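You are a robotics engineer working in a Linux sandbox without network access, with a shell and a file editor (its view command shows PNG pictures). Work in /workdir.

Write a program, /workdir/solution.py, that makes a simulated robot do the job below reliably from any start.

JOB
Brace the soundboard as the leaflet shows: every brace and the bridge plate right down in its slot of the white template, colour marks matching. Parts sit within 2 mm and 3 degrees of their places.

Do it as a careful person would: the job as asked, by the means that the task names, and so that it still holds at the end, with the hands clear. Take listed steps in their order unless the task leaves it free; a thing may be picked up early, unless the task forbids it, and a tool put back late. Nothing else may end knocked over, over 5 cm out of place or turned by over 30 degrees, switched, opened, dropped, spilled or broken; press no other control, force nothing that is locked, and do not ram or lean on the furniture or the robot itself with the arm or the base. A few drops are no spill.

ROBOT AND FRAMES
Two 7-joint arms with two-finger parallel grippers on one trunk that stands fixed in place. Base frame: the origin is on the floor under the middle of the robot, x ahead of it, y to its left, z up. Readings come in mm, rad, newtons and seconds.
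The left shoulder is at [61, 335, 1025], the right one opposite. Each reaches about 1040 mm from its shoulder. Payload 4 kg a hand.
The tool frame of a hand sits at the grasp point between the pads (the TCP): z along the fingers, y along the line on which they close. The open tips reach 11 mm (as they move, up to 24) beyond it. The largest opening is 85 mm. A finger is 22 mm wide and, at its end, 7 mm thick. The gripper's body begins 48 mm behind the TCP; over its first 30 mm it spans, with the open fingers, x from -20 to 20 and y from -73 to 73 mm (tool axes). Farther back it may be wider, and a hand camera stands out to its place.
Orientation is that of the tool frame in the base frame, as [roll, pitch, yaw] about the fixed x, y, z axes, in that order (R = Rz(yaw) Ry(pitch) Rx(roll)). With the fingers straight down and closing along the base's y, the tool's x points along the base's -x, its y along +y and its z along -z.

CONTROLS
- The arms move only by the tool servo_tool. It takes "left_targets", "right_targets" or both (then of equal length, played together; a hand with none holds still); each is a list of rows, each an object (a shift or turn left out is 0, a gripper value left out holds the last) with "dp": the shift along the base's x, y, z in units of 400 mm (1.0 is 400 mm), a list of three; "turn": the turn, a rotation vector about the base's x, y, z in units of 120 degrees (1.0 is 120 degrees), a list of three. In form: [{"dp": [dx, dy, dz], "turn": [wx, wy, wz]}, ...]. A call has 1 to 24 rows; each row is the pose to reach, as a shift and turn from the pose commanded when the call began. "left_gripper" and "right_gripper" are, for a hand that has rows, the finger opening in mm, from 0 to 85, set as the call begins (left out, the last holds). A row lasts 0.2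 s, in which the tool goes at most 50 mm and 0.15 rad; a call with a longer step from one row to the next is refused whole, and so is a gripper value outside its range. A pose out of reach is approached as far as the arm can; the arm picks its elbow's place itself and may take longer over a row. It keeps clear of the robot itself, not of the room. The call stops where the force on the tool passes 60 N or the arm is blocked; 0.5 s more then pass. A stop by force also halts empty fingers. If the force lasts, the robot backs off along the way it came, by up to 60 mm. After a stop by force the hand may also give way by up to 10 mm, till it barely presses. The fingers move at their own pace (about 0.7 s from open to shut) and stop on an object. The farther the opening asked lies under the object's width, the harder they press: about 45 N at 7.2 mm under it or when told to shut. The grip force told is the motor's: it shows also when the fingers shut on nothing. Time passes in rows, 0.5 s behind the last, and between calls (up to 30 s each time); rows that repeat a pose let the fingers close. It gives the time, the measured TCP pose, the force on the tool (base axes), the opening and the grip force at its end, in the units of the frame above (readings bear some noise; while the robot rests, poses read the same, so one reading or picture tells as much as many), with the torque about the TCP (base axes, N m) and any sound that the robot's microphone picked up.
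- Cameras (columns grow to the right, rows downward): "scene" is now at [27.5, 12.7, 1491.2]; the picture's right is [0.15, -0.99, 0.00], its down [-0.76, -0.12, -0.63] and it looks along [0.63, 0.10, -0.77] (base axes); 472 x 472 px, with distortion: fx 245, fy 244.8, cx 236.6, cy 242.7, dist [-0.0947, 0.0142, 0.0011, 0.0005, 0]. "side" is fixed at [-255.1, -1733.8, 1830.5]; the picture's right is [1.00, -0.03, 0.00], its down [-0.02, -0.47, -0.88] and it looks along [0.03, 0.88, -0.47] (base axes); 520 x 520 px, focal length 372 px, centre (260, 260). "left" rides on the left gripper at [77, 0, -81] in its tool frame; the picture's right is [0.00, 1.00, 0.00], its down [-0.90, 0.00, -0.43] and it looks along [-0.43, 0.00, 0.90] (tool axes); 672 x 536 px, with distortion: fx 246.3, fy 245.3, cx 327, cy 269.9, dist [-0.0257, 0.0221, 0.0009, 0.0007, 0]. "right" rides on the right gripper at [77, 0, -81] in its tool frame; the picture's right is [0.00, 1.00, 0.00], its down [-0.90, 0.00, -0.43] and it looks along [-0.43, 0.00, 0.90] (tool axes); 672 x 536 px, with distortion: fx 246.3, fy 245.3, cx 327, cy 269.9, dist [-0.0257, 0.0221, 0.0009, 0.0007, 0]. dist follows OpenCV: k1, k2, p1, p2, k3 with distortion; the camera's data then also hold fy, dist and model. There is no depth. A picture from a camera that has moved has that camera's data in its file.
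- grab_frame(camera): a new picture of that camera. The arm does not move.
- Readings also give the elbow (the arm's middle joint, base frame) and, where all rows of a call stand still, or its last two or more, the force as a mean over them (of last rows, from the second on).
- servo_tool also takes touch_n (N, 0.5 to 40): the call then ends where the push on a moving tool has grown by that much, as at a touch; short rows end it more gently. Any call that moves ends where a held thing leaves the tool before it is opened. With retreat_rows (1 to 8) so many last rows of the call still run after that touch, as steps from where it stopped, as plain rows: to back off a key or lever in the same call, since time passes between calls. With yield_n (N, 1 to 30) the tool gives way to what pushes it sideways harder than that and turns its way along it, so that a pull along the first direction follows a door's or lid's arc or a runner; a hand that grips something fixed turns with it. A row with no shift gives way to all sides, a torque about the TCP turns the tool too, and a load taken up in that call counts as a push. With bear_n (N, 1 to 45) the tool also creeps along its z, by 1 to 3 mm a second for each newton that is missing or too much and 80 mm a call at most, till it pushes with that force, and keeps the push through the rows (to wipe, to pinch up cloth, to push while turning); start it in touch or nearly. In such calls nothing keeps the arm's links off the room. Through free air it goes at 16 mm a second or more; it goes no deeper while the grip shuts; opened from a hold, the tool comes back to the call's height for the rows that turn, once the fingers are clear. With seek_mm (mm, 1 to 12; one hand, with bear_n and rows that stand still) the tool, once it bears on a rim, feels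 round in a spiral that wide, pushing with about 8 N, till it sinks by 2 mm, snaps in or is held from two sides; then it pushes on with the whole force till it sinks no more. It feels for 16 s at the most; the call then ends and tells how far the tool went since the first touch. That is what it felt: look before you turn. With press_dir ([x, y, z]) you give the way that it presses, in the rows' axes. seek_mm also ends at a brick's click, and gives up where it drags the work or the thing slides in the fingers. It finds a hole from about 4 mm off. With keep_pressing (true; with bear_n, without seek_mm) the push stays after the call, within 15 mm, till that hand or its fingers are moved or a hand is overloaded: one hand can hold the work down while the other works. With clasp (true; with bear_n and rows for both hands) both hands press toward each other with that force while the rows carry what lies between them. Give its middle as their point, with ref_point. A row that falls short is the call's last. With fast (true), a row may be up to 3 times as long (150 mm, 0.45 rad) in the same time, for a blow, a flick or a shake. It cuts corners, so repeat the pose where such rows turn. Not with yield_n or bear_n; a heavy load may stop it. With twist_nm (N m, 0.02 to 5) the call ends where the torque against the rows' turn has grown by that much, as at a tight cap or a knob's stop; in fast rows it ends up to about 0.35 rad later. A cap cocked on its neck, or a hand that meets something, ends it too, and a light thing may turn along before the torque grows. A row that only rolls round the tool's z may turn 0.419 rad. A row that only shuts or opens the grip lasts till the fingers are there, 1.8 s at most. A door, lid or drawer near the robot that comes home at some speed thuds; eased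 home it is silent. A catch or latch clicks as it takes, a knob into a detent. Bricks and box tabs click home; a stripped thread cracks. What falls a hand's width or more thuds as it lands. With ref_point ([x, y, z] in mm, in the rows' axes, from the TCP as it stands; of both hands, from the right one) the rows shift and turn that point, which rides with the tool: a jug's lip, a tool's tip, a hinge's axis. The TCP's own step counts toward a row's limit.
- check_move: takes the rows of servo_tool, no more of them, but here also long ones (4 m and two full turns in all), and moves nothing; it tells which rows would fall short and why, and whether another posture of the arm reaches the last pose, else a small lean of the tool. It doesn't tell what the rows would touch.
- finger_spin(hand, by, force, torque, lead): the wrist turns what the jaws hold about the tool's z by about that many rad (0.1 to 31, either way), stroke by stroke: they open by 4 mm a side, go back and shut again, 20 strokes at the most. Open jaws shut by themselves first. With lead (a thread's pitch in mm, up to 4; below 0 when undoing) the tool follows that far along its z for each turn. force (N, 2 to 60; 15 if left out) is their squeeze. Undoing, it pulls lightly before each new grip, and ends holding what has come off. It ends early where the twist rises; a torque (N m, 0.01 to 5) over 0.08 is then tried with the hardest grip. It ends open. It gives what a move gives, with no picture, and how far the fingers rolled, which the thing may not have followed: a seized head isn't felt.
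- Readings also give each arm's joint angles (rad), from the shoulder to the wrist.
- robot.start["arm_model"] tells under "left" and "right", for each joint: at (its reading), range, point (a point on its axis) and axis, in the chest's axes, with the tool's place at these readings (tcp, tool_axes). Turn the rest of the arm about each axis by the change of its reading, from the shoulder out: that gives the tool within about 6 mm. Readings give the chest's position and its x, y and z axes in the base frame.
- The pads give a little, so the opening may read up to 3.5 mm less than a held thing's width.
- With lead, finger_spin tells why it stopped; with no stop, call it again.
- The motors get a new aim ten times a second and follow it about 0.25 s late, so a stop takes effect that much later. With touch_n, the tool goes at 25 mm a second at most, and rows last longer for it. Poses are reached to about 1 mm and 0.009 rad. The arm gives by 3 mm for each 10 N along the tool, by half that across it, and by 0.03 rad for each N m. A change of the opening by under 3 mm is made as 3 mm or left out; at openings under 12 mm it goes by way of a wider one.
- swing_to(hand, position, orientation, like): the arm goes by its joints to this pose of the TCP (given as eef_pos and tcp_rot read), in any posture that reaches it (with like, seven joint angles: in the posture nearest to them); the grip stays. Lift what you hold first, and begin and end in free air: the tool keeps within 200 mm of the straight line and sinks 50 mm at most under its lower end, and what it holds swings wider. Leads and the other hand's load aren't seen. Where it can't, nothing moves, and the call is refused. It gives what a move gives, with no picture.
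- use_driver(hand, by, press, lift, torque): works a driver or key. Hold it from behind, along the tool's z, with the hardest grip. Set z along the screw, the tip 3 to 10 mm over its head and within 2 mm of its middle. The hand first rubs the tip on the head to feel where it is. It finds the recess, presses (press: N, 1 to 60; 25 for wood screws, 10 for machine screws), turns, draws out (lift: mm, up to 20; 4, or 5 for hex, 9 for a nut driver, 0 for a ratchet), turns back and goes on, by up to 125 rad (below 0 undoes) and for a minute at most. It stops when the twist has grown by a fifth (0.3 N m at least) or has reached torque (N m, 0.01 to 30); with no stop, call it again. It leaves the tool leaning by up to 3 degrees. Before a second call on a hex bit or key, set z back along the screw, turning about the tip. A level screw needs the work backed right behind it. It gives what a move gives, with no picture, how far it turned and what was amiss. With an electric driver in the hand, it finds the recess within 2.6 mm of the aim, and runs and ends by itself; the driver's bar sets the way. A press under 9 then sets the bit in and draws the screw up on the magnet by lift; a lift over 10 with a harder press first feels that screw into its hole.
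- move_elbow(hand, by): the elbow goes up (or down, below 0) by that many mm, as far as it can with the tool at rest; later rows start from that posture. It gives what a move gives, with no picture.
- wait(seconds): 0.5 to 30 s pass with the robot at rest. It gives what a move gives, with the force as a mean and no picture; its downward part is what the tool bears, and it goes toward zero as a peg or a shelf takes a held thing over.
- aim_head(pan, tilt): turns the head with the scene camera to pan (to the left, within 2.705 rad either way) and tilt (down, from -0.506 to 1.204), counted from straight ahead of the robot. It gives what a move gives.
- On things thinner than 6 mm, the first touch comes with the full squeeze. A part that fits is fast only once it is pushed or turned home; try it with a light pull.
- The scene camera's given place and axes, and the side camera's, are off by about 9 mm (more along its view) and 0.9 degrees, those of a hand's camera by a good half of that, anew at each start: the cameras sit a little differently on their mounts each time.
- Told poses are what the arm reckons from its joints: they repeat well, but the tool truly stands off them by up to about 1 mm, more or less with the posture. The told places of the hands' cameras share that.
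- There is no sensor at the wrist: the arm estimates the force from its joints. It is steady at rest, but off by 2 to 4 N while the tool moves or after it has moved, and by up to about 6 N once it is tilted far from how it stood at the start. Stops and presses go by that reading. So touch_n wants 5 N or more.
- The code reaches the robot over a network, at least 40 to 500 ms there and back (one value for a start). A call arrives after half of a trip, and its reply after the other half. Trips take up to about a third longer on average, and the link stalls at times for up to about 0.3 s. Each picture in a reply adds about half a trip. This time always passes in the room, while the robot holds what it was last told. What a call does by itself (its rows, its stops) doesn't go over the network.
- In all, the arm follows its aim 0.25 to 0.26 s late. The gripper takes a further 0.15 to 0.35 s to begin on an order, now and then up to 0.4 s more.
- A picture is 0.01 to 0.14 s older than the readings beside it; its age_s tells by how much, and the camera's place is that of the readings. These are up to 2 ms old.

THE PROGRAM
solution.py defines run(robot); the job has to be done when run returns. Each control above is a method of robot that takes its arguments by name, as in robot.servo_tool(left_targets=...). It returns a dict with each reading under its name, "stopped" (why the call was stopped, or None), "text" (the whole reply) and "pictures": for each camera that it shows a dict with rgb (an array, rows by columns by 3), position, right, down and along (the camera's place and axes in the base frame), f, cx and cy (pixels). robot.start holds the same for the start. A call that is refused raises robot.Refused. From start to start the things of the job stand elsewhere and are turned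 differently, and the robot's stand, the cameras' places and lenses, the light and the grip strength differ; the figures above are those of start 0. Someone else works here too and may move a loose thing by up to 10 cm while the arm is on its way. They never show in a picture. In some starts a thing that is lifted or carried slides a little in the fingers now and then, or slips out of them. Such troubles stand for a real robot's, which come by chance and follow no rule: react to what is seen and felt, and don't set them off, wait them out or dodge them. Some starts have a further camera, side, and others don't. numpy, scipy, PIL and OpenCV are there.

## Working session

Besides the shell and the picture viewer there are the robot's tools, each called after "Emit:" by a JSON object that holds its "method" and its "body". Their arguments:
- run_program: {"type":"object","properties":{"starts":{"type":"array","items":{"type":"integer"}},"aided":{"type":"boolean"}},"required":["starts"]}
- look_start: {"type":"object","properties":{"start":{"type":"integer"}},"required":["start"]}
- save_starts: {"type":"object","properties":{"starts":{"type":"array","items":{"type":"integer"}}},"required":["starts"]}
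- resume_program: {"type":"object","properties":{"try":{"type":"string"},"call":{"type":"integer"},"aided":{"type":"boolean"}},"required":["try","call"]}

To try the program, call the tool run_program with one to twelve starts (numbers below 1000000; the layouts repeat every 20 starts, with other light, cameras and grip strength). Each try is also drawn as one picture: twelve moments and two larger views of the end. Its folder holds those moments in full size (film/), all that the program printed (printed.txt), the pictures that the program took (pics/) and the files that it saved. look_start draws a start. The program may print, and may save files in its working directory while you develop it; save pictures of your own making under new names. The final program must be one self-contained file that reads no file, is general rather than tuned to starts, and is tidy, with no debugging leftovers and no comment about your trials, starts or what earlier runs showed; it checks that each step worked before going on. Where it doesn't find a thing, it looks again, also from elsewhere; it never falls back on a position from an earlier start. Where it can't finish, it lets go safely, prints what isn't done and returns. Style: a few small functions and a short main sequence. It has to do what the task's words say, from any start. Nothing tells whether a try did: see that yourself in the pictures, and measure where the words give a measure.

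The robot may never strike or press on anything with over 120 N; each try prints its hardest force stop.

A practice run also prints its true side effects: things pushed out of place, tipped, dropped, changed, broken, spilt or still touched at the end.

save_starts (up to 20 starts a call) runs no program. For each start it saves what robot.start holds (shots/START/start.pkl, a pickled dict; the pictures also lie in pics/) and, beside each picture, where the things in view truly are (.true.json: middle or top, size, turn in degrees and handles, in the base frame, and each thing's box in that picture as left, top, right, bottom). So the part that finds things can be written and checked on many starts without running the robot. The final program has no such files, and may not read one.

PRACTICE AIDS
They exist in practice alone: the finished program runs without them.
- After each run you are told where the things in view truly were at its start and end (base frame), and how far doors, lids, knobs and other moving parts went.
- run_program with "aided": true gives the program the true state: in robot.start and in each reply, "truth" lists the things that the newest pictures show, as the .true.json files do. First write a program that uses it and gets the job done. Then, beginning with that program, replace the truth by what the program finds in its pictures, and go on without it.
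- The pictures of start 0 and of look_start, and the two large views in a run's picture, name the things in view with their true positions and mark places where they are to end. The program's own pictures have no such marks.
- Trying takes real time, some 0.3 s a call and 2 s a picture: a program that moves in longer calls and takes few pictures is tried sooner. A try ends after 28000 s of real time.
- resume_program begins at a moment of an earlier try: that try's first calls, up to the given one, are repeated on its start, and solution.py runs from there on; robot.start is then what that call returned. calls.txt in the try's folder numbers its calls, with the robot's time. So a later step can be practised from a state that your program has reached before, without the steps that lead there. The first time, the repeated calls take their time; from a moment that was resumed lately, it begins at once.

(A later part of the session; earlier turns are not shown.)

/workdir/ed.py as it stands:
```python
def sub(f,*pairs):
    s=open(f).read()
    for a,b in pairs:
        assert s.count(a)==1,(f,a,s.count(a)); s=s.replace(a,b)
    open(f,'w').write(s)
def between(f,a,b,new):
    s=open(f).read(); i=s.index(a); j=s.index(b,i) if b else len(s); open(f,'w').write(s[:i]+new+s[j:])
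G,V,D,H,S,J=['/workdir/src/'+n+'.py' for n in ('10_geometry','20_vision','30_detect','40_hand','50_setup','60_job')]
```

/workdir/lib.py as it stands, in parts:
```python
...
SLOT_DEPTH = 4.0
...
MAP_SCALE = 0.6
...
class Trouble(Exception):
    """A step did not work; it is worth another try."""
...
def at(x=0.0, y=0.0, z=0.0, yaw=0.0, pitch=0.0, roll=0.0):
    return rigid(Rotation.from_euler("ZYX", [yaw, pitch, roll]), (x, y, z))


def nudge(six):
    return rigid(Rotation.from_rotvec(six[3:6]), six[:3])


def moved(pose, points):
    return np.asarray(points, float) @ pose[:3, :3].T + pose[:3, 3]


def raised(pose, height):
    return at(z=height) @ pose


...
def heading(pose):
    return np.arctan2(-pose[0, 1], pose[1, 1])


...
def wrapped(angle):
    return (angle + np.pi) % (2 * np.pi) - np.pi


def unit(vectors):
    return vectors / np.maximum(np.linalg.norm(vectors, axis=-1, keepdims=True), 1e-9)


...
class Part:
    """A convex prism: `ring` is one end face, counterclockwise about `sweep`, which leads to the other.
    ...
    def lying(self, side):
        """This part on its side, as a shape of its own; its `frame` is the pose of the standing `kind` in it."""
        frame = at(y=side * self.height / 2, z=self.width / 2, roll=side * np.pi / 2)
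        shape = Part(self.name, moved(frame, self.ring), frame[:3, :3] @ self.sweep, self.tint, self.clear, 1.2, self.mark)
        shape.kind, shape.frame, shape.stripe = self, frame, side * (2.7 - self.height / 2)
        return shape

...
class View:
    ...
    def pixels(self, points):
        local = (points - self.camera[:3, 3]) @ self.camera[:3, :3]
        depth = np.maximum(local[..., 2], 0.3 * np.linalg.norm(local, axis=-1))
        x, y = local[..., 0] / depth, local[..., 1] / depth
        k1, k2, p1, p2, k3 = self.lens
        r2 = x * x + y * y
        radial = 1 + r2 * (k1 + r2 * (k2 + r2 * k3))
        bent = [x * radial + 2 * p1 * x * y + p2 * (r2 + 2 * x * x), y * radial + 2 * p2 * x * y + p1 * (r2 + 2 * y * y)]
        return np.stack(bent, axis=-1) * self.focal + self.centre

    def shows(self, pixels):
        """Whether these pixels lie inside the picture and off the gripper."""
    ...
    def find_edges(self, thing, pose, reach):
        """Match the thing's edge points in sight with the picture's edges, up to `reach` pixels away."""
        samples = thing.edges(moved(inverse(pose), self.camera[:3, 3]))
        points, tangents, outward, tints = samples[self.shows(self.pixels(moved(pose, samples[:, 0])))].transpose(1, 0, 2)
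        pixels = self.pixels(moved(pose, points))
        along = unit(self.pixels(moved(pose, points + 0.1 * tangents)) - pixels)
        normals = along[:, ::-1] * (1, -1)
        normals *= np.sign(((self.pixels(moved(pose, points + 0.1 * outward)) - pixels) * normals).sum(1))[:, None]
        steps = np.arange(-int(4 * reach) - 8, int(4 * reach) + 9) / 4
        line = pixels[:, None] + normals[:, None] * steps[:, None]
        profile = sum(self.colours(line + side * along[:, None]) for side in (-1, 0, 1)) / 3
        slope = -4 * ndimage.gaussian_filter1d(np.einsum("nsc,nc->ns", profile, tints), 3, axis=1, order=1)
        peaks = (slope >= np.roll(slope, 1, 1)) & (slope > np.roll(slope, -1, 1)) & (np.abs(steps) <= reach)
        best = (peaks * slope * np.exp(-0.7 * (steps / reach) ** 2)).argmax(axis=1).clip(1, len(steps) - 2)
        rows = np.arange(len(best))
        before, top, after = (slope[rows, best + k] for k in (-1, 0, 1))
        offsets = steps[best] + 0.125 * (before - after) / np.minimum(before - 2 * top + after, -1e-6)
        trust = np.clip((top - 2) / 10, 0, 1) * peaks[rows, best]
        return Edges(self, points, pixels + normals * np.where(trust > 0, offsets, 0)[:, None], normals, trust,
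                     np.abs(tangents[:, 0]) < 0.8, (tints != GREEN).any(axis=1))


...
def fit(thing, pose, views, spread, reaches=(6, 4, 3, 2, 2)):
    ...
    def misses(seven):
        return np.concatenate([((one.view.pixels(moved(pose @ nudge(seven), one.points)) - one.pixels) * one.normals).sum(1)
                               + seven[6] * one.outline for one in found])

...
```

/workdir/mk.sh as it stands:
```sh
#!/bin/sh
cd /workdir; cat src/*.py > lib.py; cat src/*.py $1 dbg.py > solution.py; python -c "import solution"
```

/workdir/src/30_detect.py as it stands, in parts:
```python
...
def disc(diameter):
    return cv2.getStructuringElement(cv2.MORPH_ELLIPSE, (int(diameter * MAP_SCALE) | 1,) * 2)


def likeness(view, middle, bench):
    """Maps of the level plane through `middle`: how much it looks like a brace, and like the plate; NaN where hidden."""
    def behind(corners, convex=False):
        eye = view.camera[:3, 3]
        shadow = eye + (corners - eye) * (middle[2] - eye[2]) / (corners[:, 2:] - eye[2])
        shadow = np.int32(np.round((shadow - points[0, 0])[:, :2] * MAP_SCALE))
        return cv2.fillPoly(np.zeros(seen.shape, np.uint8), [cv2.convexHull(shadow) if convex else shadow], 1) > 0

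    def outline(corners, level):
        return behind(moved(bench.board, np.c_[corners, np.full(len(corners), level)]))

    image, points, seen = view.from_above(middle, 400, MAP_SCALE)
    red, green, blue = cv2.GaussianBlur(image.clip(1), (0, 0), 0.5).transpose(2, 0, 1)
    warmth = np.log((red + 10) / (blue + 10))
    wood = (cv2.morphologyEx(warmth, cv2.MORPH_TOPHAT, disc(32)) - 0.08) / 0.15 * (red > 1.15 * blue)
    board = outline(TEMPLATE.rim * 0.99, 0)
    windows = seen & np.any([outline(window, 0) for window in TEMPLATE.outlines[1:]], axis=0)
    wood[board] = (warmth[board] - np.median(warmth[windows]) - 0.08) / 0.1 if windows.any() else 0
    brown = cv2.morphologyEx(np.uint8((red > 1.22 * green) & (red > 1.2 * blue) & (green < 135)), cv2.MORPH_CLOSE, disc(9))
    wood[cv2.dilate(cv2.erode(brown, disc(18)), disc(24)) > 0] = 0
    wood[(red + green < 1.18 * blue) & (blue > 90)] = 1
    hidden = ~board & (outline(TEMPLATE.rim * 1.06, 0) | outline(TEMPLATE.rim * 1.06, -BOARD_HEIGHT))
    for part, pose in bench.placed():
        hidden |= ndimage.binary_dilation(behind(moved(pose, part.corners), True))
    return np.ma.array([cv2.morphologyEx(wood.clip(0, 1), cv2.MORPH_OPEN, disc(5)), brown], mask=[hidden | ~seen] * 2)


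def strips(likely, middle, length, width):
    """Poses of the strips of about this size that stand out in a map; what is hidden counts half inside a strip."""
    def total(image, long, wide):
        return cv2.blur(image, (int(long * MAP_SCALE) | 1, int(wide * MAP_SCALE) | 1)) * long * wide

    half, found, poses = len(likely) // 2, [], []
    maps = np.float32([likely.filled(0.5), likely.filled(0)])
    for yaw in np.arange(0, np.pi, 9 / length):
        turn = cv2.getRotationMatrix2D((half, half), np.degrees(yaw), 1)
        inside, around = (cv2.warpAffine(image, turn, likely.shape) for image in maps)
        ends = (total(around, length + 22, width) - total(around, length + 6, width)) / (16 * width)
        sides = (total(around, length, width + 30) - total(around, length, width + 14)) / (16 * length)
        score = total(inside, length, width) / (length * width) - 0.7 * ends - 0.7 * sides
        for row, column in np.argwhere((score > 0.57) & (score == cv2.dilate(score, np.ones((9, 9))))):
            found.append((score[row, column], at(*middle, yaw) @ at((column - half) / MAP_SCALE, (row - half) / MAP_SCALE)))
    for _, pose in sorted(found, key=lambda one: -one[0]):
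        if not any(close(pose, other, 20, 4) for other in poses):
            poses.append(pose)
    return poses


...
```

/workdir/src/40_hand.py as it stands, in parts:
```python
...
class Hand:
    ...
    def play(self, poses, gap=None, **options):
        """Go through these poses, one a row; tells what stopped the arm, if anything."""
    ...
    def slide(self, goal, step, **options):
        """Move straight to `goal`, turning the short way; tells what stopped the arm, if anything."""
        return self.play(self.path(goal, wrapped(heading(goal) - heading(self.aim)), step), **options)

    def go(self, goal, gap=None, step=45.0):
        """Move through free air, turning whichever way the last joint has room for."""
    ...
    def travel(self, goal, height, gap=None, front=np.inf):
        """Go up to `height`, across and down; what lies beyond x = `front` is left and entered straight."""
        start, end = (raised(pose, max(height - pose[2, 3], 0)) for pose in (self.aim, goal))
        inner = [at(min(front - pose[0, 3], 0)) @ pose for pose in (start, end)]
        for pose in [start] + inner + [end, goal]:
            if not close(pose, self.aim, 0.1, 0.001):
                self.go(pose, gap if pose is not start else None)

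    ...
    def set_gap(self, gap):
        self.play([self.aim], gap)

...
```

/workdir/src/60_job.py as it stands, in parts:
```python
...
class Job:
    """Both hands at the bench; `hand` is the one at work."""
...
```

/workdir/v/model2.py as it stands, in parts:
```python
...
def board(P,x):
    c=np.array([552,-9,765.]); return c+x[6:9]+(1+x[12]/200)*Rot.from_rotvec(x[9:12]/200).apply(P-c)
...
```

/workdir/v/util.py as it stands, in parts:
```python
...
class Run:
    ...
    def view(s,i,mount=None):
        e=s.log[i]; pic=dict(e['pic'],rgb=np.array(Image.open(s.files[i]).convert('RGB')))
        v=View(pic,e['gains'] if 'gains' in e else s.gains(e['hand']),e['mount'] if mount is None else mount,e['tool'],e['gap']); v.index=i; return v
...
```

```bash
cd /workdir; python - <<'E'
from ed import *
sub(G,("""        shape = Part(self.name, moved(frame, self.ring), frame[:3, :3] @ self.sweep, self.tint, self.clear, 1.2, self.mark)
""","""        ring, sweep = moved(frame, self.ring), frame[:3, :3] @ self.sweep
        shape = Part(self.name, ring, sweep, self.tint, self.clear, 1.2, self.mark)
"""))
sub(V,("""        bent = [x * radial + 2 * p1 * x * y + p2 * (r2 + 2 * x * x), y * radial + 2 * p2 * x * y + p1 * (r2 + 2 * y * y)]
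""","""        bent = [x * radial + 2 * p1 * x * y + p2 * (r2 + 2 * x * x),
                y * radial + 2 * p2 * x * y + p1 * (r2 + 2 * y * y)]
"""),
("""        points, tangents, outward, tints = samples[self.shows(self.pixels(moved(pose, samples[:, 0])))].transpose(1, 0, 2)
""","""        samples = samples[self.shows(self.pixels(moved(pose, samples[:, 0])))]
        points, tangents, outward, tints = samples.transpose(1, 0, 2)
"""),
("""        return np.concatenate([((one.view.pixels(moved(pose @ nudge(seven), one.points)) - one.pixels) * one.normals).sum(1)
""","""        trial = pose @ nudge(seven)
        return np.concatenate([((one.view.pixels(moved(trial, one.points)) - one.pixels) * one.normals).sum(1)
"""))
sub(D,("how much it looks like a brace, and like the plate; NaN where hidden.","how much it looks like a brace and like the plate, where it shows."),
("""    brown = cv2.morphologyEx(np.uint8((red > 1.22 * green) & (red > 1.2 * blue) & (green < 135)), cv2.MORPH_CLOSE, disc(9))
""","""    brown = np.uint8((red > 1.22 * green) & (red > 1.2 * blue) & (green < 135))
    brown = cv2.morphologyEx(brown, cv2.MORPH_CLOSE, disc(9))
"""),
("""            found.append((score[row, column], at(*middle, yaw) @ at((column - half) / MAP_SCALE, (row - half) / MAP_SCALE)))
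""","""            shift = np.array([column - half, row - half]) / MAP_SCALE
            found.append((score[row, column], at(*middle, yaw) @ at(*shift)))
"""))
E
cat > sab.py <<'E'


import random as _random, os as _os
_R = _random.Random(_os.urandom(8))
_SAB = dict(p=0.33, left=5, lying=0.4)
_hover = Job.hover
def _hover2(self, part, held, seat):
    if _SAB["left"] > 0 and _R.random() < _SAB["p"]:
        _SAB["left"] -= 1
        hand, width = self.hand, self.hand.gap
        goal = raised(self.bench.board @ seat @ held, SLOT_DEPTH + 20)
        share = _R.uniform(0.0, 1.0)
        turn = wrapped(heading(goal) - heading(hand.aim))
        mid = at(*(hand.aim[:2, 3] + share * (goal - hand.aim)[:2, 3]), goal[2, 3], turn * share) @ at(*-hand.aim[:3, 3]) @ hand.aim
        front = self.bench.board[0, 3] + 175 - max(part.length / 2, 100)
        mid[0, 3] = min(mid[0, 3], front)
        self.travel(mid, held[2, 3] + 20, radius=part.length / 2)
        if _R.random() < _SAB["lying"] and width < 20:
            hand.slide(raised(hand.aim, 10) @ at(roll=_R.choice((-.7, .7))), 45)
            hand.set_gap(width + 14); hand.slide(raised(mid, 25), 45)
        else:
            d = unit((goal - mid)[:3, 3] * (1, 1, 0)) * _R.uniform(10, 35)
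            back = at(*-3 * d) @ mid; back[0, 3] = min(back[0, 3], front)
            hand.go(back)
            hand.play([at(*k * d) @ back for k in range(1, 6)], width + 8)
        hand.set_gap(max(width - 4, 0))
        raise Trouble("SABOTAGE")
    return _hover(self, part, held, seat)
Job.hover = _hover2
E
./mk.sh sab.py
```

```text
(no output)
```

Emit:
{"method": "run_program", "body": {"starts": [140,149,150,166,142,143,144,147,151,155]}}

```text
start 140: the program ran to its end; ended at 625 s after 474 calls; force stops 0; side effects: none; picture: runs/031_start140/film.png
truly, at the start (base frame, mm): red-marked cross brace middle [627.0, 373.0, 747.0], turned 0.0 degrees; blue-marked cross brace middle [607.0, -165.0, 747.0], turned 7.0 degrees; thick upper brace middle [586.0, -222.0, 748.0], turned -4.0 degrees; long tone bar middle [533.0, 412.0, 747.0], turned 11.0 degrees; short tone bar middle [543.0, 461.0, 747.0], turned 10.0 degrees; short brace middle [815.0, 364.0, 745.0], turned 34.0 degrees; short brace middle [711.0, 473.0, 745.0], turned 16.0 degrees; short brace middle [668.0, 554.0, 745.0], turned 118.0 degrees; short brace middle [459.0, -300.0, 745.0], turned -19.0 degrees; short brace middle [662.0, -282.0, 745.0], turned 177.0 degrees; short brace middle [565.0, -323.0, 745.0], turned -21.0 degrees; rosewood bridge plate middle [735.0, -265.0, 759.0], turned -5.0 degrees; spruce soundboard middle [602.0, 91.0, 754.0], turned -90.0 degrees; bridge plate rest middle [735.0, -265.0, 748.0], turned -95.0 degrees
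truly, at the end (base frame, mm): red-marked cross brace middle [627.0, 373.0, 747.0], turned 0.0 degrees; blue-marked cross brace middle [607.0, -165.0, 747.0], turned 7.0 degrees; thick upper brace middle [586.0, -222.0, 748.0], turned -4.0 degrees; long tone bar middle [533.0, 412.0, 747.0], turned 11.0 degrees; short tone bar middle [543.0, 461.0, 747.0], turned 10.0 degrees; short brace middle [815.0, 364.0, 745.0], turned 34.0 degrees; short brace middle [711.0, 473.0, 745.0], turned 16.0 degrees; short brace middle [668.0, 554.0, 745.0], turned 118.0 degrees; short brace middle [459.0, -300.0, 745.0], turned -19.0 degrees; short brace middle [662.0, -282.0, 745.0], turned 177.0 degrees; short brace middle [565.0, -323.0, 745.0], turned -21.0 degrees; rosewood bridge plate middle [701.0, -128.0, 742.0], turned 99.0 degrees; wing nut middle [607.0, 722.0, 759.0], turned -48.0 degrees; wing nut middle [652.0, 722.0, 759.0], turned -48.0 degrees; wing nut middle [607.0, 780.0, 759.0], turned -70.0 degrees; blue fret eraser middle [697.0, -630.0, 752.0], turned -97.0 degrees
Trouble: SABOTAGE.
Trouble: there is no room to grip the bridge plate.
Trouble: there is no room to grip the bridge plate.
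Trouble: there is no room to grip the bridge plate.
Trouble: there is no room to grip the bridge plate.
Trouble: there is no room to grip the bridge plate.
Trouble: there is no room to grip the bridge plate.
Trouble: there is no room to grip the bridge plate.
Trouble: there is no room to grip the bridge plate.
Trouble: there is no room to grip the bridge plate.
Trouble: there is no room to grip the bridge plate.
Trouble: there is no room to grip the bridge plate.
Trouble: there is no room to grip the bridge plate.
Trouble: there is no room to grip the bridge plate.
Stopped, as no try was left. Not in place: bridge plate, red cross brace, blue cross brace, thick upper brace, long tone bar, short tone bar, short brace, short brace, short brace, short brace, short brace, short brace.

start 149: the program ran to its end; ended at 1494 s after 903 calls; force stops 0; side effects: none; picture: runs/031_start149/film.png
truly, at the start (base frame, mm): red-marked cross brace middle [466.0, 296.0, 747.0], turned 2.0 degrees; blue-marked cross brace middle [532.0, -212.0, 747.0], turned -175.0 degrees; thick upper brace middle [474.0, -269.0, 748.0], turned -4.0 degrees; long tone bar middle [692.0, 292.0, 747.0], turned -95.0 degrees; short tone bar middle [512.0, 343.0, 747.0], turned -14.0 degrees; short brace middle [621.0, 340.0, 745.0], turned 176.0 degrees; short brace middle [522.0, 396.0, 745.0], turned 1.0 degrees; short brace middle [608.0, 425.0, 745.0], turned -151.0 degrees; short brace middle [503.0, -376.0, 745.0], turned -21.0 degrees; short brace middle [348.0, -345.0, 745.0], turned -104.0 degrees; short brace middle [566.0, -318.0, 745.0], turned 7.0 degrees; rosewood bridge plate middle [643.0, -325.0, 759.0], turned -1.0 degrees; spruce soundboard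 middle [502.0, 41.0, 754.0], turned -90.0 degrees; leaflet middle [825.0, -44.0, 873.0], turned -91.0 degrees; bridge plate rest middle [643.0, -325.0, 748.0], turned -91.0 degrees
truly, at the end (base frame, mm): red-marked cross brace middle [480.0, 52.0, 770.0], turned -43.0 degrees; blue-marked cross brace middle [524.0, 52.0, 770.0], turned -137.0 degrees; thick upper brace middle [501.0, -108.0, 771.0], turned -180.0 degrees; long tone bar middle [516.0, 142.0, 769.0], turned -164.0 degrees; short tone bar middle [474.0, 176.0, 769.0], turned -157.0 degrees; short brace middle [395.0, 79.0, 768.0], turned 47.0 degrees; short brace middle [573.0, 45.0, 768.0], turned -47.0 degrees; short brace middle [431.0, 45.0, 768.0], turned 47.0 degrees; short brace middle [452.0, -71.0, 768.0], turned -67.0 degrees; short brace middle [552.0, -70.0, 768.0], turned 67.0 degrees; short brace middle [609.0, 79.0, 768.0], turned -47.0 degrees; rosewood bridge plate middle [502.0, 86.0, 764.0], turned -90.0 degrees; spruce soundboard middle [502.0, 41.0, 754.0], turned -90.0 degrees; blue fret eraser middle [597.0, -680.0, 752.0], turned -97.0 degrees; leaflet middle [825.0, -44.0, 873.0], turned -91.0 degrees; brass slide middle [617.0, -765.0, 769.0], turned -90.0 degrees
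Trouble: SABOTAGE.
Trouble: SABOTAGE.
Trouble: the bridge plate is not between the fingers.
Trouble: SABOTAGE.
Trouble: SABOTAGE.
Trouble: SABOTAGE.
Trouble: the short brace is no longer where it was seen.

start 150: the program ran to its end; ended at 1196 s after 776 calls; force stops 0; side effects: none; picture: runs/031_start150/film.png
truly, at the start (base frame, mm): red-marked cross brace middle [708.0, 355.0, 747.0], turned -2.0 degrees; blue-marked cross brace middle [595.0, -142.0, 747.0], turned -1.0 degrees; thick upper brace middle [539.0, -223.0, 748.0], turned -1.0 degrees; long tone bar middle [539.0, 539.0, 747.0], turned -59.0 degrees; short tone bar middle [526.0, 423.0, 747.0], turned -10.0 degrees; short brace middle [638.0, 454.0, 745.0], turned -2.0 degrees; short brace middle [691.0, 472.0, 745.0], turned 90.0 degrees; short brace middle [726.0, 397.0, 745.0], turned 29.0 degrees; short brace middle [482.0, -268.0, 745.0], turned -3.0 degrees; short brace middle [443.0, -311.0, 745.0], turned 159.0 degrees; short brace middle [481.0, -180.0, 745.0], turned -21.0 degrees; rosewood bridge plate middle [840.0, -249.0, 759.0], turned -29.0 degrees; spruce soundboard middle [602.0, 91.0, 754.0], turned -90.0 degrees
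truly, at the end (base frame, mm): red-marked cross brace middle [580.0, 102.0, 770.0], turned -43.0 degrees; blue-marked cross brace middle [624.0, 102.0, 770.0], turned -137.0 degrees; thick upper brace middle [603.0, -58.0, 771.0], turned 0.0 degrees; long tone bar middle [617.0, 192.0, 769.0], turned -164.0 degrees; short tone bar middle [574.0, 226.0, 769.0], turned 24.0 degrees; short brace middle [709.0, 129.0, 768.0], turned 133.0 degrees; short brace middle [673.0, 95.0, 768.0], turned -47.0 degrees; short brace middle [495.0, 129.0, 768.0], turned -133.0 degrees; short brace middle [552.0, -20.0, 768.0], turned 113.0 degrees; short brace middle [652.0, -20.0, 768.0], turned -113.0 degrees; short brace middle [530.0, 95.0, 768.0], turned -133.0 degrees; rosewood bridge plate middle [603.0, 136.0, 764.0], turned -90.0 degrees; spruce soundboard middle [602.0, 91.0, 754.0], turned -90.0 degrees; leaflet middle [912.0, 97.0, 873.0], turned -78.0 degrees; blue fret eraser middle [697.0, -630.0, 752.0], turned -97.0 degrees; brass slide middle [717.0, -715.0, 769.0], turned -90.0 degrees
Trouble: SABOTAGE.
Trouble: the bridge plate is not between the fingers.
Trouble: SABOTAGE.
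Trouble: SABOTAGE.
Trouble: SABOTAGE.

start 166: the program ran to its end; ended at 1467 s after 909 calls; force stops 0; side effects: none; picture: runs/031_start166/film.png
truly, at the start (base frame, mm): red-marked cross brace middle [583.0, 299.0, 747.0], turned 6.0 degrees; blue-marked cross brace middle [592.0, -199.0, 747.0], turned 4.0 degrees; thick upper brace middle [536.0, -282.0, 748.0], turned 2.0 degrees; long tone bar middle [527.0, 402.0, 747.0], turned -177.0 degrees; short tone bar middle [591.0, 491.0, 747.0], turned -123.0 degrees; short brace middle [671.0, 348.0, 745.0], turned -1.0 degrees; short brace middle [820.0, 376.0, 745.0], turned 41.0 degrees; short brace middle [731.0, 429.0, 745.0], turned -138.0 degrees; short brace middle [511.0, -349.0, 745.0], turned -37.0 degrees; short brace middle [470.0, -391.0, 745.0], turned -10.0 degrees; short brace middle [605.0, -367.0, 745.0], turned 19.0 degrees; rosewood bridge plate middle [714.0, -309.0, 759.0], turned 30.0 degrees; spruce soundboard middle [602.0, 41.0, 754.0], turned -90.0 degrees; wing nut middle [607.0, 672.0, 759.0], turned -48.0 degrees; wing nut middle [652.0, 672.0, 759.0], turned -48.0 degrees
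truly, at the end (base frame, mm): red-marked cross brace middle [580.0, 53.0, 770.0], turned -43.0 degrees; blue-marked cross brace middle [624.0, 53.0, 770.0], turned -137.0 degrees; thick upper brace middle [602.0, -108.0, 771.0], turned 0.0 degrees; long tone bar middle [618.0, 143.0, 769.0], turned -164.0 degrees; short tone bar middle [574.0, 176.0, 769.0], turned -156.0 degrees; short brace middle [709.0, 79.0, 768.0], turned -46.0 degrees; short brace middle [495.0, 79.0, 768.0], turned 47.0 degrees; short brace middle [531.0, 45.0, 768.0], turned 47.0 degrees; short brace middle [673.0, 45.0, 768.0], turned -47.0 degrees; short brace middle [652.0, -70.0, 768.0], turned -113.0 degrees; short brace middle [552.0, -70.0, 768.0], turned -67.0 degrees; rosewood bridge plate middle [603.0, 86.0, 764.0], turned -90.0 degrees; spruce soundboard middle [602.0, 41.0, 754.0], turned -90.0 degrees; wing nut middle [607.0, 672.0, 759.0], turned -48.0 degrees; wing nut middle [607.0, 730.0, 759.0], turned -70.0 degrees; wing nut middle [652.0, 672.0, 759.0], turned -48.0 degrees
Trouble: SABOTAGE.
Trouble: SABOTAGE.
Trouble: SABOTAGE.
Trouble: the short brace is no longer where it was seen.
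Trouble: SABOTAGE.
Trouble: SABOTAGE.
Trouble: the short brace is not between the fingers.
Trouble: the short brace is not between the fingers.

start 142: the program ran to its end; ended at 597 s after 459 calls; force stops 0; side effects: none; picture: runs/031_start142/film.png
truly, at the start (base frame, mm): red-marked cross brace middle [513.0, 217.0, 747.0], turned -1.0 degrees; blue-marked cross brace middle [562.0, -313.0, 747.0], turned -8.0 degrees; thick upper brace middle [438.0, -371.0, 748.0], turned -9.0 degrees; long tone bar middle [526.0, 176.0, 747.0], turned 4.0 degrees; short tone bar middle [500.0, 253.0, 747.0], turned -4.0 degrees; short brace middle [520.0, 291.0, 745.0], turned 18.0 degrees; short brace middle [698.0, 243.0, 745.0], turned -19.0 degrees; short brace middle [579.0, 347.0, 745.0], turned 17.0 degrees; short brace middle [508.0, -474.0, 745.0], turned -17.0 degrees; short brace middle [333.0, -431.0, 745.0], turned -9.0 degrees; short brace middle [524.0, -415.0, 745.0], turned -15.0 degrees; rosewood bridge plate middle [637.0, -429.0, 759.0], turned 17.0 degrees; spruce soundboard middle [502.0, -59.0, 754.0], turned -90.0 degrees
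truly, at the end (base frame, mm): red-marked cross brace middle [513.0, 217.0, 747.0], turned -1.0 degrees; blue-marked cross brace middle [562.0, -313.0, 747.0], turned -8.0 degrees; thick upper brace middle [438.0, -371.0, 748.0], turned -9.0 degrees; long tone bar middle [526.0, 176.0, 747.0], turned 4.0 degrees; short tone bar middle [500.0, 253.0, 747.0], turned -4.0 degrees; short brace middle [520.0, 291.0, 745.0], turned 18.0 degrees; short brace middle [698.0, 243.0, 745.0], turned -19.0 degrees; short brace middle [579.0, 347.0, 745.0], turned 17.0 degrees; short brace middle [508.0, -474.0, 745.0], turned -17.0 degrees; short brace middle [333.0, -431.0, 745.0], turned -9.0 degrees; short brace middle [524.0, -415.0, 745.0], turned -15.0 degrees; rosewood bridge plate middle [580.0, -271.0, 742.0], turned -76.0 degrees; wing nut middle [507.0, 572.0, 759.0], turned -48.0 degrees; wing nut middle [507.0, 630.0, 759.0], turned -70.0 degrees; wing nut middle [552.0, 572.0, 759.0], turned -48.0 degrees; wing nut middle [552.0, 630.0, 759.0], turned -70.0 degrees
Trouble: SABOTAGE.
Trouble: there is no room to grip the bridge plate.
Trouble: there is no room to grip the bridge plate.
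Trouble: there is no room to grip the bridge plate.
Trouble: there is no room to grip the bridge plate.
Trouble: there is no room to grip the bridge plate.
Trouble: there is no room to grip the bridge plate.
Trouble: there is no room to grip the bridge plate.
Trouble: there is no room to grip the bridge plate.
Trouble: there is no room to grip the bridge plate.
Trouble: there is no room to grip the bridge plate.
Trouble: there is no room to grip the bridge plate.
Trouble: there is no room to grip the bridge plate.
Trouble: there is no room to grip the bridge plate.
Stopped, as no try was left. Not in place: bridge plate, red cross brace, blue cross brace, thick upper brace, long tone bar, short tone bar, short brace, short brace, short brace, short brace, short brace, short brace.

start 143: the program ran to its end; ended at 1426 s after 967 calls; force stops 0; side effects: none; picture: runs/031_start143/film.png
truly, at the start (base frame, mm): red-marked cross brace middle [411.0, 359.0, 747.0], turned 3.0 degrees; blue-marked cross brace middle [429.0, -166.0, 747.0], turned -4.0 degrees; thick upper brace middle [424.0, -222.0, 748.0], turned -8.0 degrees; long tone bar middle [661.0, 476.0, 747.0], turned -161.0 degrees; short tone bar middle [336.0, 460.0, 747.0], turned 111.0 degrees; short brace middle [631.0, 330.0, 745.0], turned -1.0 degrees; short brace middle [413.0, 472.0, 745.0], turned -28.0 degrees; short brace middle [594.0, 408.0, 745.0], turned -26.0 degrees; short brace middle [422.0, -319.0, 745.0], turned 2.0 degrees; short brace middle [323.0, -301.0, 745.0], turned 141.0 degrees; short brace middle [523.0, -303.0, 745.0], turned 6.0 degrees; rosewood bridge plate middle [691.0, -257.0, 759.0], turned 36.0 degrees; spruce soundboard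 middle [452.0, 91.0, 754.0], turned -90.0 degrees; wing nut middle [457.0, 722.0, 759.0], turned -48.0 degrees; wing nut middle [502.0, 722.0, 759.0], turned -48.0 degrees; brass locating pin middle [550.0, 752.0, 766.0], turned -90.0 degrees
truly, at the end (base frame, mm): red-marked cross brace middle [430.0, 102.0, 770.0], turned -43.0 degrees; blue-marked cross brace middle [473.0, 102.0, 770.0], turned -137.0 degrees; thick upper brace middle [452.0, -58.0, 771.0], turned 180.0 degrees; long tone bar middle [467.0, 193.0, 769.0], turned -165.0 degrees; short tone bar middle [424.0, 226.0, 769.0], turned -156.0 degrees; short brace middle [345.0, 129.0, 768.0], turned -134.0 degrees; short brace middle [559.0, 129.0, 768.0], turned -47.0 degrees; short brace middle [381.0, 95.0, 768.0], turned 47.0 degrees; short brace middle [523.0, 94.0, 768.0], turned 133.0 degrees; short brace middle [501.0, -21.0, 768.0], turned -113.0 degrees; short brace middle [402.0, -20.0, 768.0], turned -67.0 degrees; rosewood bridge plate middle [452.0, 136.0, 764.0], turned -90.0 degrees; spruce soundboard middle [452.0, 91.0, 754.0], turned -90.0 degrees; blue fret eraser middle [547.0, -630.0, 752.0], turned -97.0 degrees; brass slide middle [567.0, -715.0, 769.0], turned -90.0 degrees; leaflet middle [778.0, 83.0, 873.0], turned -100.0 degrees
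Trouble: SABOTAGE.
Trouble: SABOTAGE.
Trouble: the right arm stopped: stopped in row 5 (right hand): the held thing left the tool; the commanded pose is now the measured one.
Trouble: SABOTAGE.
Trouble: SABOTAGE.
Trouble: the right arm stopped: stopped in row 12 (right hand): the held thing left the tool; the commanded pose is now the measured one.
Trouble: SABOTAGE.

start 144: the program ran to its end; ended at 943 s after 628 calls; force stops 0; side effects: none; picture: runs/031_start144/film.png
truly, at the start (base frame, mm): red-marked cross brace middle [569.0, 303.0, 747.0], turned -5.0 degrees; blue-marked cross brace middle [600.0, -191.0, 747.0], turned 0.0 degrees; thick upper brace middle [556.0, -255.0, 748.0], turned -12.0 degrees; long tone bar middle [508.0, 392.0, 747.0], turned -146.0 degrees; short tone bar middle [496.0, 480.0, 747.0], turned -166.0 degrees; short brace middle [795.0, 310.0, 745.0], turned 12.0 degrees; short brace middle [687.0, 383.0, 745.0], turned -101.0 degrees; short brace middle [810.0, 397.0, 745.0], turned 56.0 degrees; short brace middle [588.0, -367.0, 745.0], turned -10.0 degrees; short brace middle [464.0, -321.0, 745.0], turned -120.0 degrees; short brace middle [620.0, -319.0, 745.0], turned 37.0 degrees; rosewood bridge plate middle [719.0, -306.0, 759.0], turned 5.0 degrees; spruce soundboard middle [602.0, 41.0, 754.0], turned -90.0 degrees; wing nut middle [607.0, 672.0, 759.0], turned -48.0 degrees; wing nut middle [652.0, 672.0, 759.0], turned -48.0 degrees
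truly, at the end (base frame, mm): red-marked cross brace middle [580.0, 53.0, 770.0], turned -43.0 degrees; blue-marked cross brace middle [624.0, 52.0, 770.0], turned -137.0 degrees; thick upper brace middle [602.0, -108.0, 771.0], turned 0.0 degrees; long tone bar middle [617.0, 143.0, 769.0], turned -165.0 degrees; short tone bar middle [575.0, 177.0, 769.0], turned -156.0 degrees; short brace middle [531.0, 45.0, 768.0], turned -133.0 degrees; short brace middle [708.0, 79.0, 768.0], turned -47.0 degrees; short brace middle [496.0, 79.0, 768.0], turned -134.0 degrees; short brace middle [652.0, -71.0, 768.0], turned 67.0 degrees; short brace middle [673.0, 45.0, 768.0], turned 133.0 degrees; short brace middle [553.0, -71.0, 768.0], turned -68.0 degrees; rosewood bridge plate middle [602.0, 86.0, 764.0], turned -90.0 degrees; spruce soundboard middle [602.0, 41.0, 754.0], turned -90.0 degrees; leaflet middle [894.0, -80.0, 873.0], turned -94.0 degrees; blue fret eraser middle [697.0, -680.0, 752.0], turned -97.0 degrees; bridge plate rest middle [719.0, -306.0, 748.0], turned -85.0 degrees
Trouble: SABOTAGE.
Trouble: SABOTAGE.
Trouble: SABOTAGE.

start 147: the program ran to its end; ended at 1717 s after 1355 calls; force stops 0; side effects: none; picture: runs/031_start147/film.png
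truly, at the start (base frame, mm): red-marked cross brace middle [569.0, 243.0, 747.0], turned 4.0 degrees; blue-marked cross brace middle [612.0, -254.0, 747.0], turned 3.0 degrees; thick upper brace middle [462.0, -314.0, 748.0], turned 2.0 degrees; long tone bar middle [511.0, 390.0, 747.0], turned 168.0 degrees; short tone bar middle [515.0, 330.0, 747.0], turned 161.0 degrees; short brace middle [623.0, 289.0, 745.0], turned 24.0 degrees; short brace middle [738.0, 349.0, 745.0], turned 15.0 degrees; short brace middle [674.0, 342.0, 745.0], turned -78.0 degrees; short brace middle [507.0, -356.0, 745.0], turned -12.0 degrees; short brace middle [397.0, -358.0, 745.0], turned -51.0 degrees; short brace middle [671.0, -377.0, 745.0], turned 1.0 degrees; rosewood bridge plate middle [770.0, -369.0, 759.0], turned -7.0 degrees; spruce soundboard middle [552.0, -9.0, 754.0], turned -90.0 degrees
truly, at the end (base frame, mm): red-marked cross brace middle [530.0, 2.0, 770.0], turned -43.0 degrees; blue-marked cross brace middle [573.0, 2.0, 770.0], turned -137.0 degrees; thick upper brace middle [553.0, -158.0, 771.0], turned 0.0 degrees; long tone bar middle [566.0, 92.0, 769.0], turned 16.0 degrees; short tone bar middle [524.0, 126.0, 769.0], turned -156.0 degrees; short brace middle [623.0, -5.0, 768.0], turned -47.0 degrees; short brace middle [480.0, -5.0, 768.0], turned -133.0 degrees; short brace middle [659.0, 29.0, 768.0], turned -47.0 degrees; short brace middle [601.0, -121.0, 768.0], turned 67.0 degrees; short brace middle [502.0, -121.0, 768.0], turned -67.0 degrees; rosewood bridge plate middle [552.0, 36.0, 764.0], turned -90.0 degrees; wing nut middle [557.0, 622.0, 759.0], turned -48.0 degrees; wing nut middle [557.0, 680.0, 759.0], turned -70.0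 degrees; wing nut middle [602.0, 622.0, 759.0], turned -48.0 degrees; wing nut middle [602.0, 680.0, 759.0], turned -70.0 degrees; wing nut middle [557.0, 738.0, 759.0], turned -55.0 degrees
Trouble: the thick upper brace is no longer where it was seen.
Trouble: SABOTAGE.
Trouble: SABOTAGE.
Trouble: SABOTAGE.
Stopped, as the short brace was not found. Not in place: short brace.

start 151: the program ran to its end; ended at 1214 s after 897 calls; force stops 0; side effects: none; picture: runs/031_start151/film.png
truly, at the start (base frame, mm): red-marked cross brace middle [535.0, 371.0, 747.0], turned -1.0 degrees; blue-marked cross brace middle [546.0, -166.0, 747.0], turned -3.0 degrees; thick upper brace middle [572.0, -223.0, 748.0], turned -8.0 degrees; long tone bar middle [497.0, 417.0, 747.0], turned 1.0 degrees; short tone bar middle [461.0, 472.0, 747.0], turned 157.0 degrees; short brace middle [640.0, 342.0, 745.0], turned -3.0 degrees; short brace middle [661.0, 407.0, 745.0], turned -4.0 degrees; short brace middle [653.0, 480.0, 745.0], turned -62.0 degrees; short brace middle [489.0, -311.0, 745.0], turned -5.0 degrees; short brace middle [401.0, -288.0, 745.0], turned 175.0 degrees; short brace middle [602.0, -299.0, 745.0], turned 30.0 degrees; rosewood bridge plate middle [794.0, -217.0, 759.0], turned -36.0 degrees; wing nut middle [557.0, 722.0, 759.0], turned -48.0 degrees; wing nut middle [602.0, 722.0, 759.0], turned -48.0 degrees; wing nut middle [557.0, 780.0, 759.0], turned -70.0 degrees; brass locating pin middle [650.0, 752.0, 766.0], turned -90.0 degrees
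truly, at the end (base frame, mm): red-marked cross brace middle [530.0, 102.0, 770.0], turned -43.0 degrees; blue-marked cross brace middle [574.0, 102.0, 770.0], turned -137.0 degrees; thick upper brace middle [552.0, -58.0, 771.0], turned 180.0 degrees; long tone bar middle [566.0, 192.0, 769.0], turned 16.0 degrees; short tone bar middle [524.0, 226.0, 769.0], turned 24.0 degrees; short brace middle [659.0, 129.0, 768.0], turned -48.0 degrees; short brace middle [480.0, 94.0, 768.0], turned -133.0 degrees; short brace middle [445.0, 129.0, 768.0], turned -133.0 degrees; short brace middle [623.0, 95.0, 768.0], turned -47.0 degrees; short brace middle [601.0, -20.0, 768.0], turned 67.0 degrees; short brace middle [502.0, -21.0, 768.0], turned 113.0 degrees; rosewood bridge plate middle [551.0, 136.0, 764.0], turned -90.0 degrees; spruce soundboard middle [552.0, 91.0, 754.0], turned -90.0 degrees; leaflet middle [837.0, 120.0, 873.0], turned -89.0 degrees; wing nut middle [557.0, 722.0, 759.0], turned -48.0 degrees; wing nut middle [602.0, 722.0, 759.0], turned -48.0 degrees
Trouble: SABOTAGE.
Trouble: SABOTAGE.
Trouble: SABOTAGE.
Trouble: SABOTAGE.
Trouble: the left arm stopped: stopped in row 4 (left hand): the held thing left the tool; the commanded pose is now the measured one.
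Trouble: the right arm stopped: stopped in row 5 (right hand): the held thing left the tool; the commanded pose is now the measured one.
Trouble: the left arm stopped: stopped in row 4 (left hand): the held thing left the tool; the commanded pose is now the measured one.

start 155: the program ran to its end; ended at 1405 s after 836 calls; force stops 0; side effects: none; picture: runs/031_start155/film.png
truly, at the start (base frame, mm): red-marked cross brace middle [560.0, 246.0, 747.0], turned 9.0 degrees; blue-marked cross brace middle [510.0, -276.0, 747.0], turned 1.0 degrees; thick upper brace middle [467.0, -329.0, 748.0], turned 0.0 degrees; long tone bar middle [325.0, 317.0, 747.0], turned -88.0 degrees; short tone bar middle [452.0, 383.0, 747.0], turned -69.0 degrees; short brace middle [529.0, 309.0, 745.0], turned -19.0 degrees; short brace middle [603.0, 364.0, 745.0], turned -6.0 degrees; short brace middle [596.0, 452.0, 745.0], turned 31.0 degrees; short brace middle [382.0, -363.0, 745.0], turned -14.0 degrees; short brace middle [358.0, -432.0, 745.0], turned -2.0 degrees; short brace middle [479.0, -393.0, 745.0], turned 12.0 degrees; rosewood bridge plate middle [614.0, -364.0, 759.0], turned -9.0 degrees; spruce soundboard middle [502.0, -9.0, 754.0], turned -90.0 degrees; wing nut middle [507.0, 622.0, 759.0], turned -48.0 degrees; wing nut middle [552.0, 622.0, 759.0], turned -48.0 degrees; brass locating pin middle [600.0, 652.0, 766.0], turned -90.0 degrees
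truly, at the end (base frame, mm): red-marked cross brace middle [480.0, 3.0, 770.0], turned -43.0 degrees; blue-marked cross brace middle [524.0, 3.0, 770.0], turned -137.0 degrees; thick upper brace middle [502.0, -158.0, 771.0], turned -180.0 degrees; long tone bar middle [517.0, 92.0, 769.0], turned 16.0 degrees; short tone bar middle [474.0, 126.0, 769.0], turned -156.0 degrees; short brace middle [609.0, 30.0, 768.0], turned 133.0 degrees; short brace middle [430.0, -5.0, 768.0], turned -133.0 degrees; short brace middle [395.0, 29.0, 768.0], turned -133.0 degrees; short brace middle [572.0, -5.0, 768.0], turned -47.0 degrees; short brace middle [552.0, -121.0, 768.0], turned -113.0 degrees; short brace middle [452.0, -120.0, 768.0], turned 113.0 degrees; rosewood bridge plate middle [502.0, 36.0, 764.0], turned -90.0 degrees; spruce soundboard middle [502.0, -9.0, 754.0], turned -90.0 degrees; blue fret eraser middle [597.0, -730.0, 752.0], turned -97.0 degrees; leaflet middle [827.0, -99.0, 873.0], turned -98.0 degrees; bridge plate rest middle [614.0, -364.0, 748.0], turned -99.0 degrees
Trouble: SABOTAGE.
Trouble: SABOTAGE.
Trouble: SABOTAGE.
Trouble: SABOTAGE.
Trouble: SABOTAGE.
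```

```bash
cd /workdir; wc -l src/*.py; cat mk.sh; ls; ls runs 2>/dev/null | tail -5
```

```text
   47 src/00_head.py
  263 src/10_geometry.py
  149 src/20_vision.py
  121 src/30_detect.py
  142 src/40_hand.py
   35 src/50_setup.py
  434 src/60_job.py
 1191 total
#!/bin/sh
cd /workdir; cat src/*.py > lib.py; cat src/*.py $1 dbg.py > solution.py; python -c "import solution"
base_explore.py
dbg.py
ed.py
exp1.py
lib.py
mk.sh
old
pics
runs
sab.py
sab_plate.py
shots
solution.py
src
start0
v
x_settle.py
x_survey.py
031_start149
031_start150
031_start151
031_start155
031_start166
```

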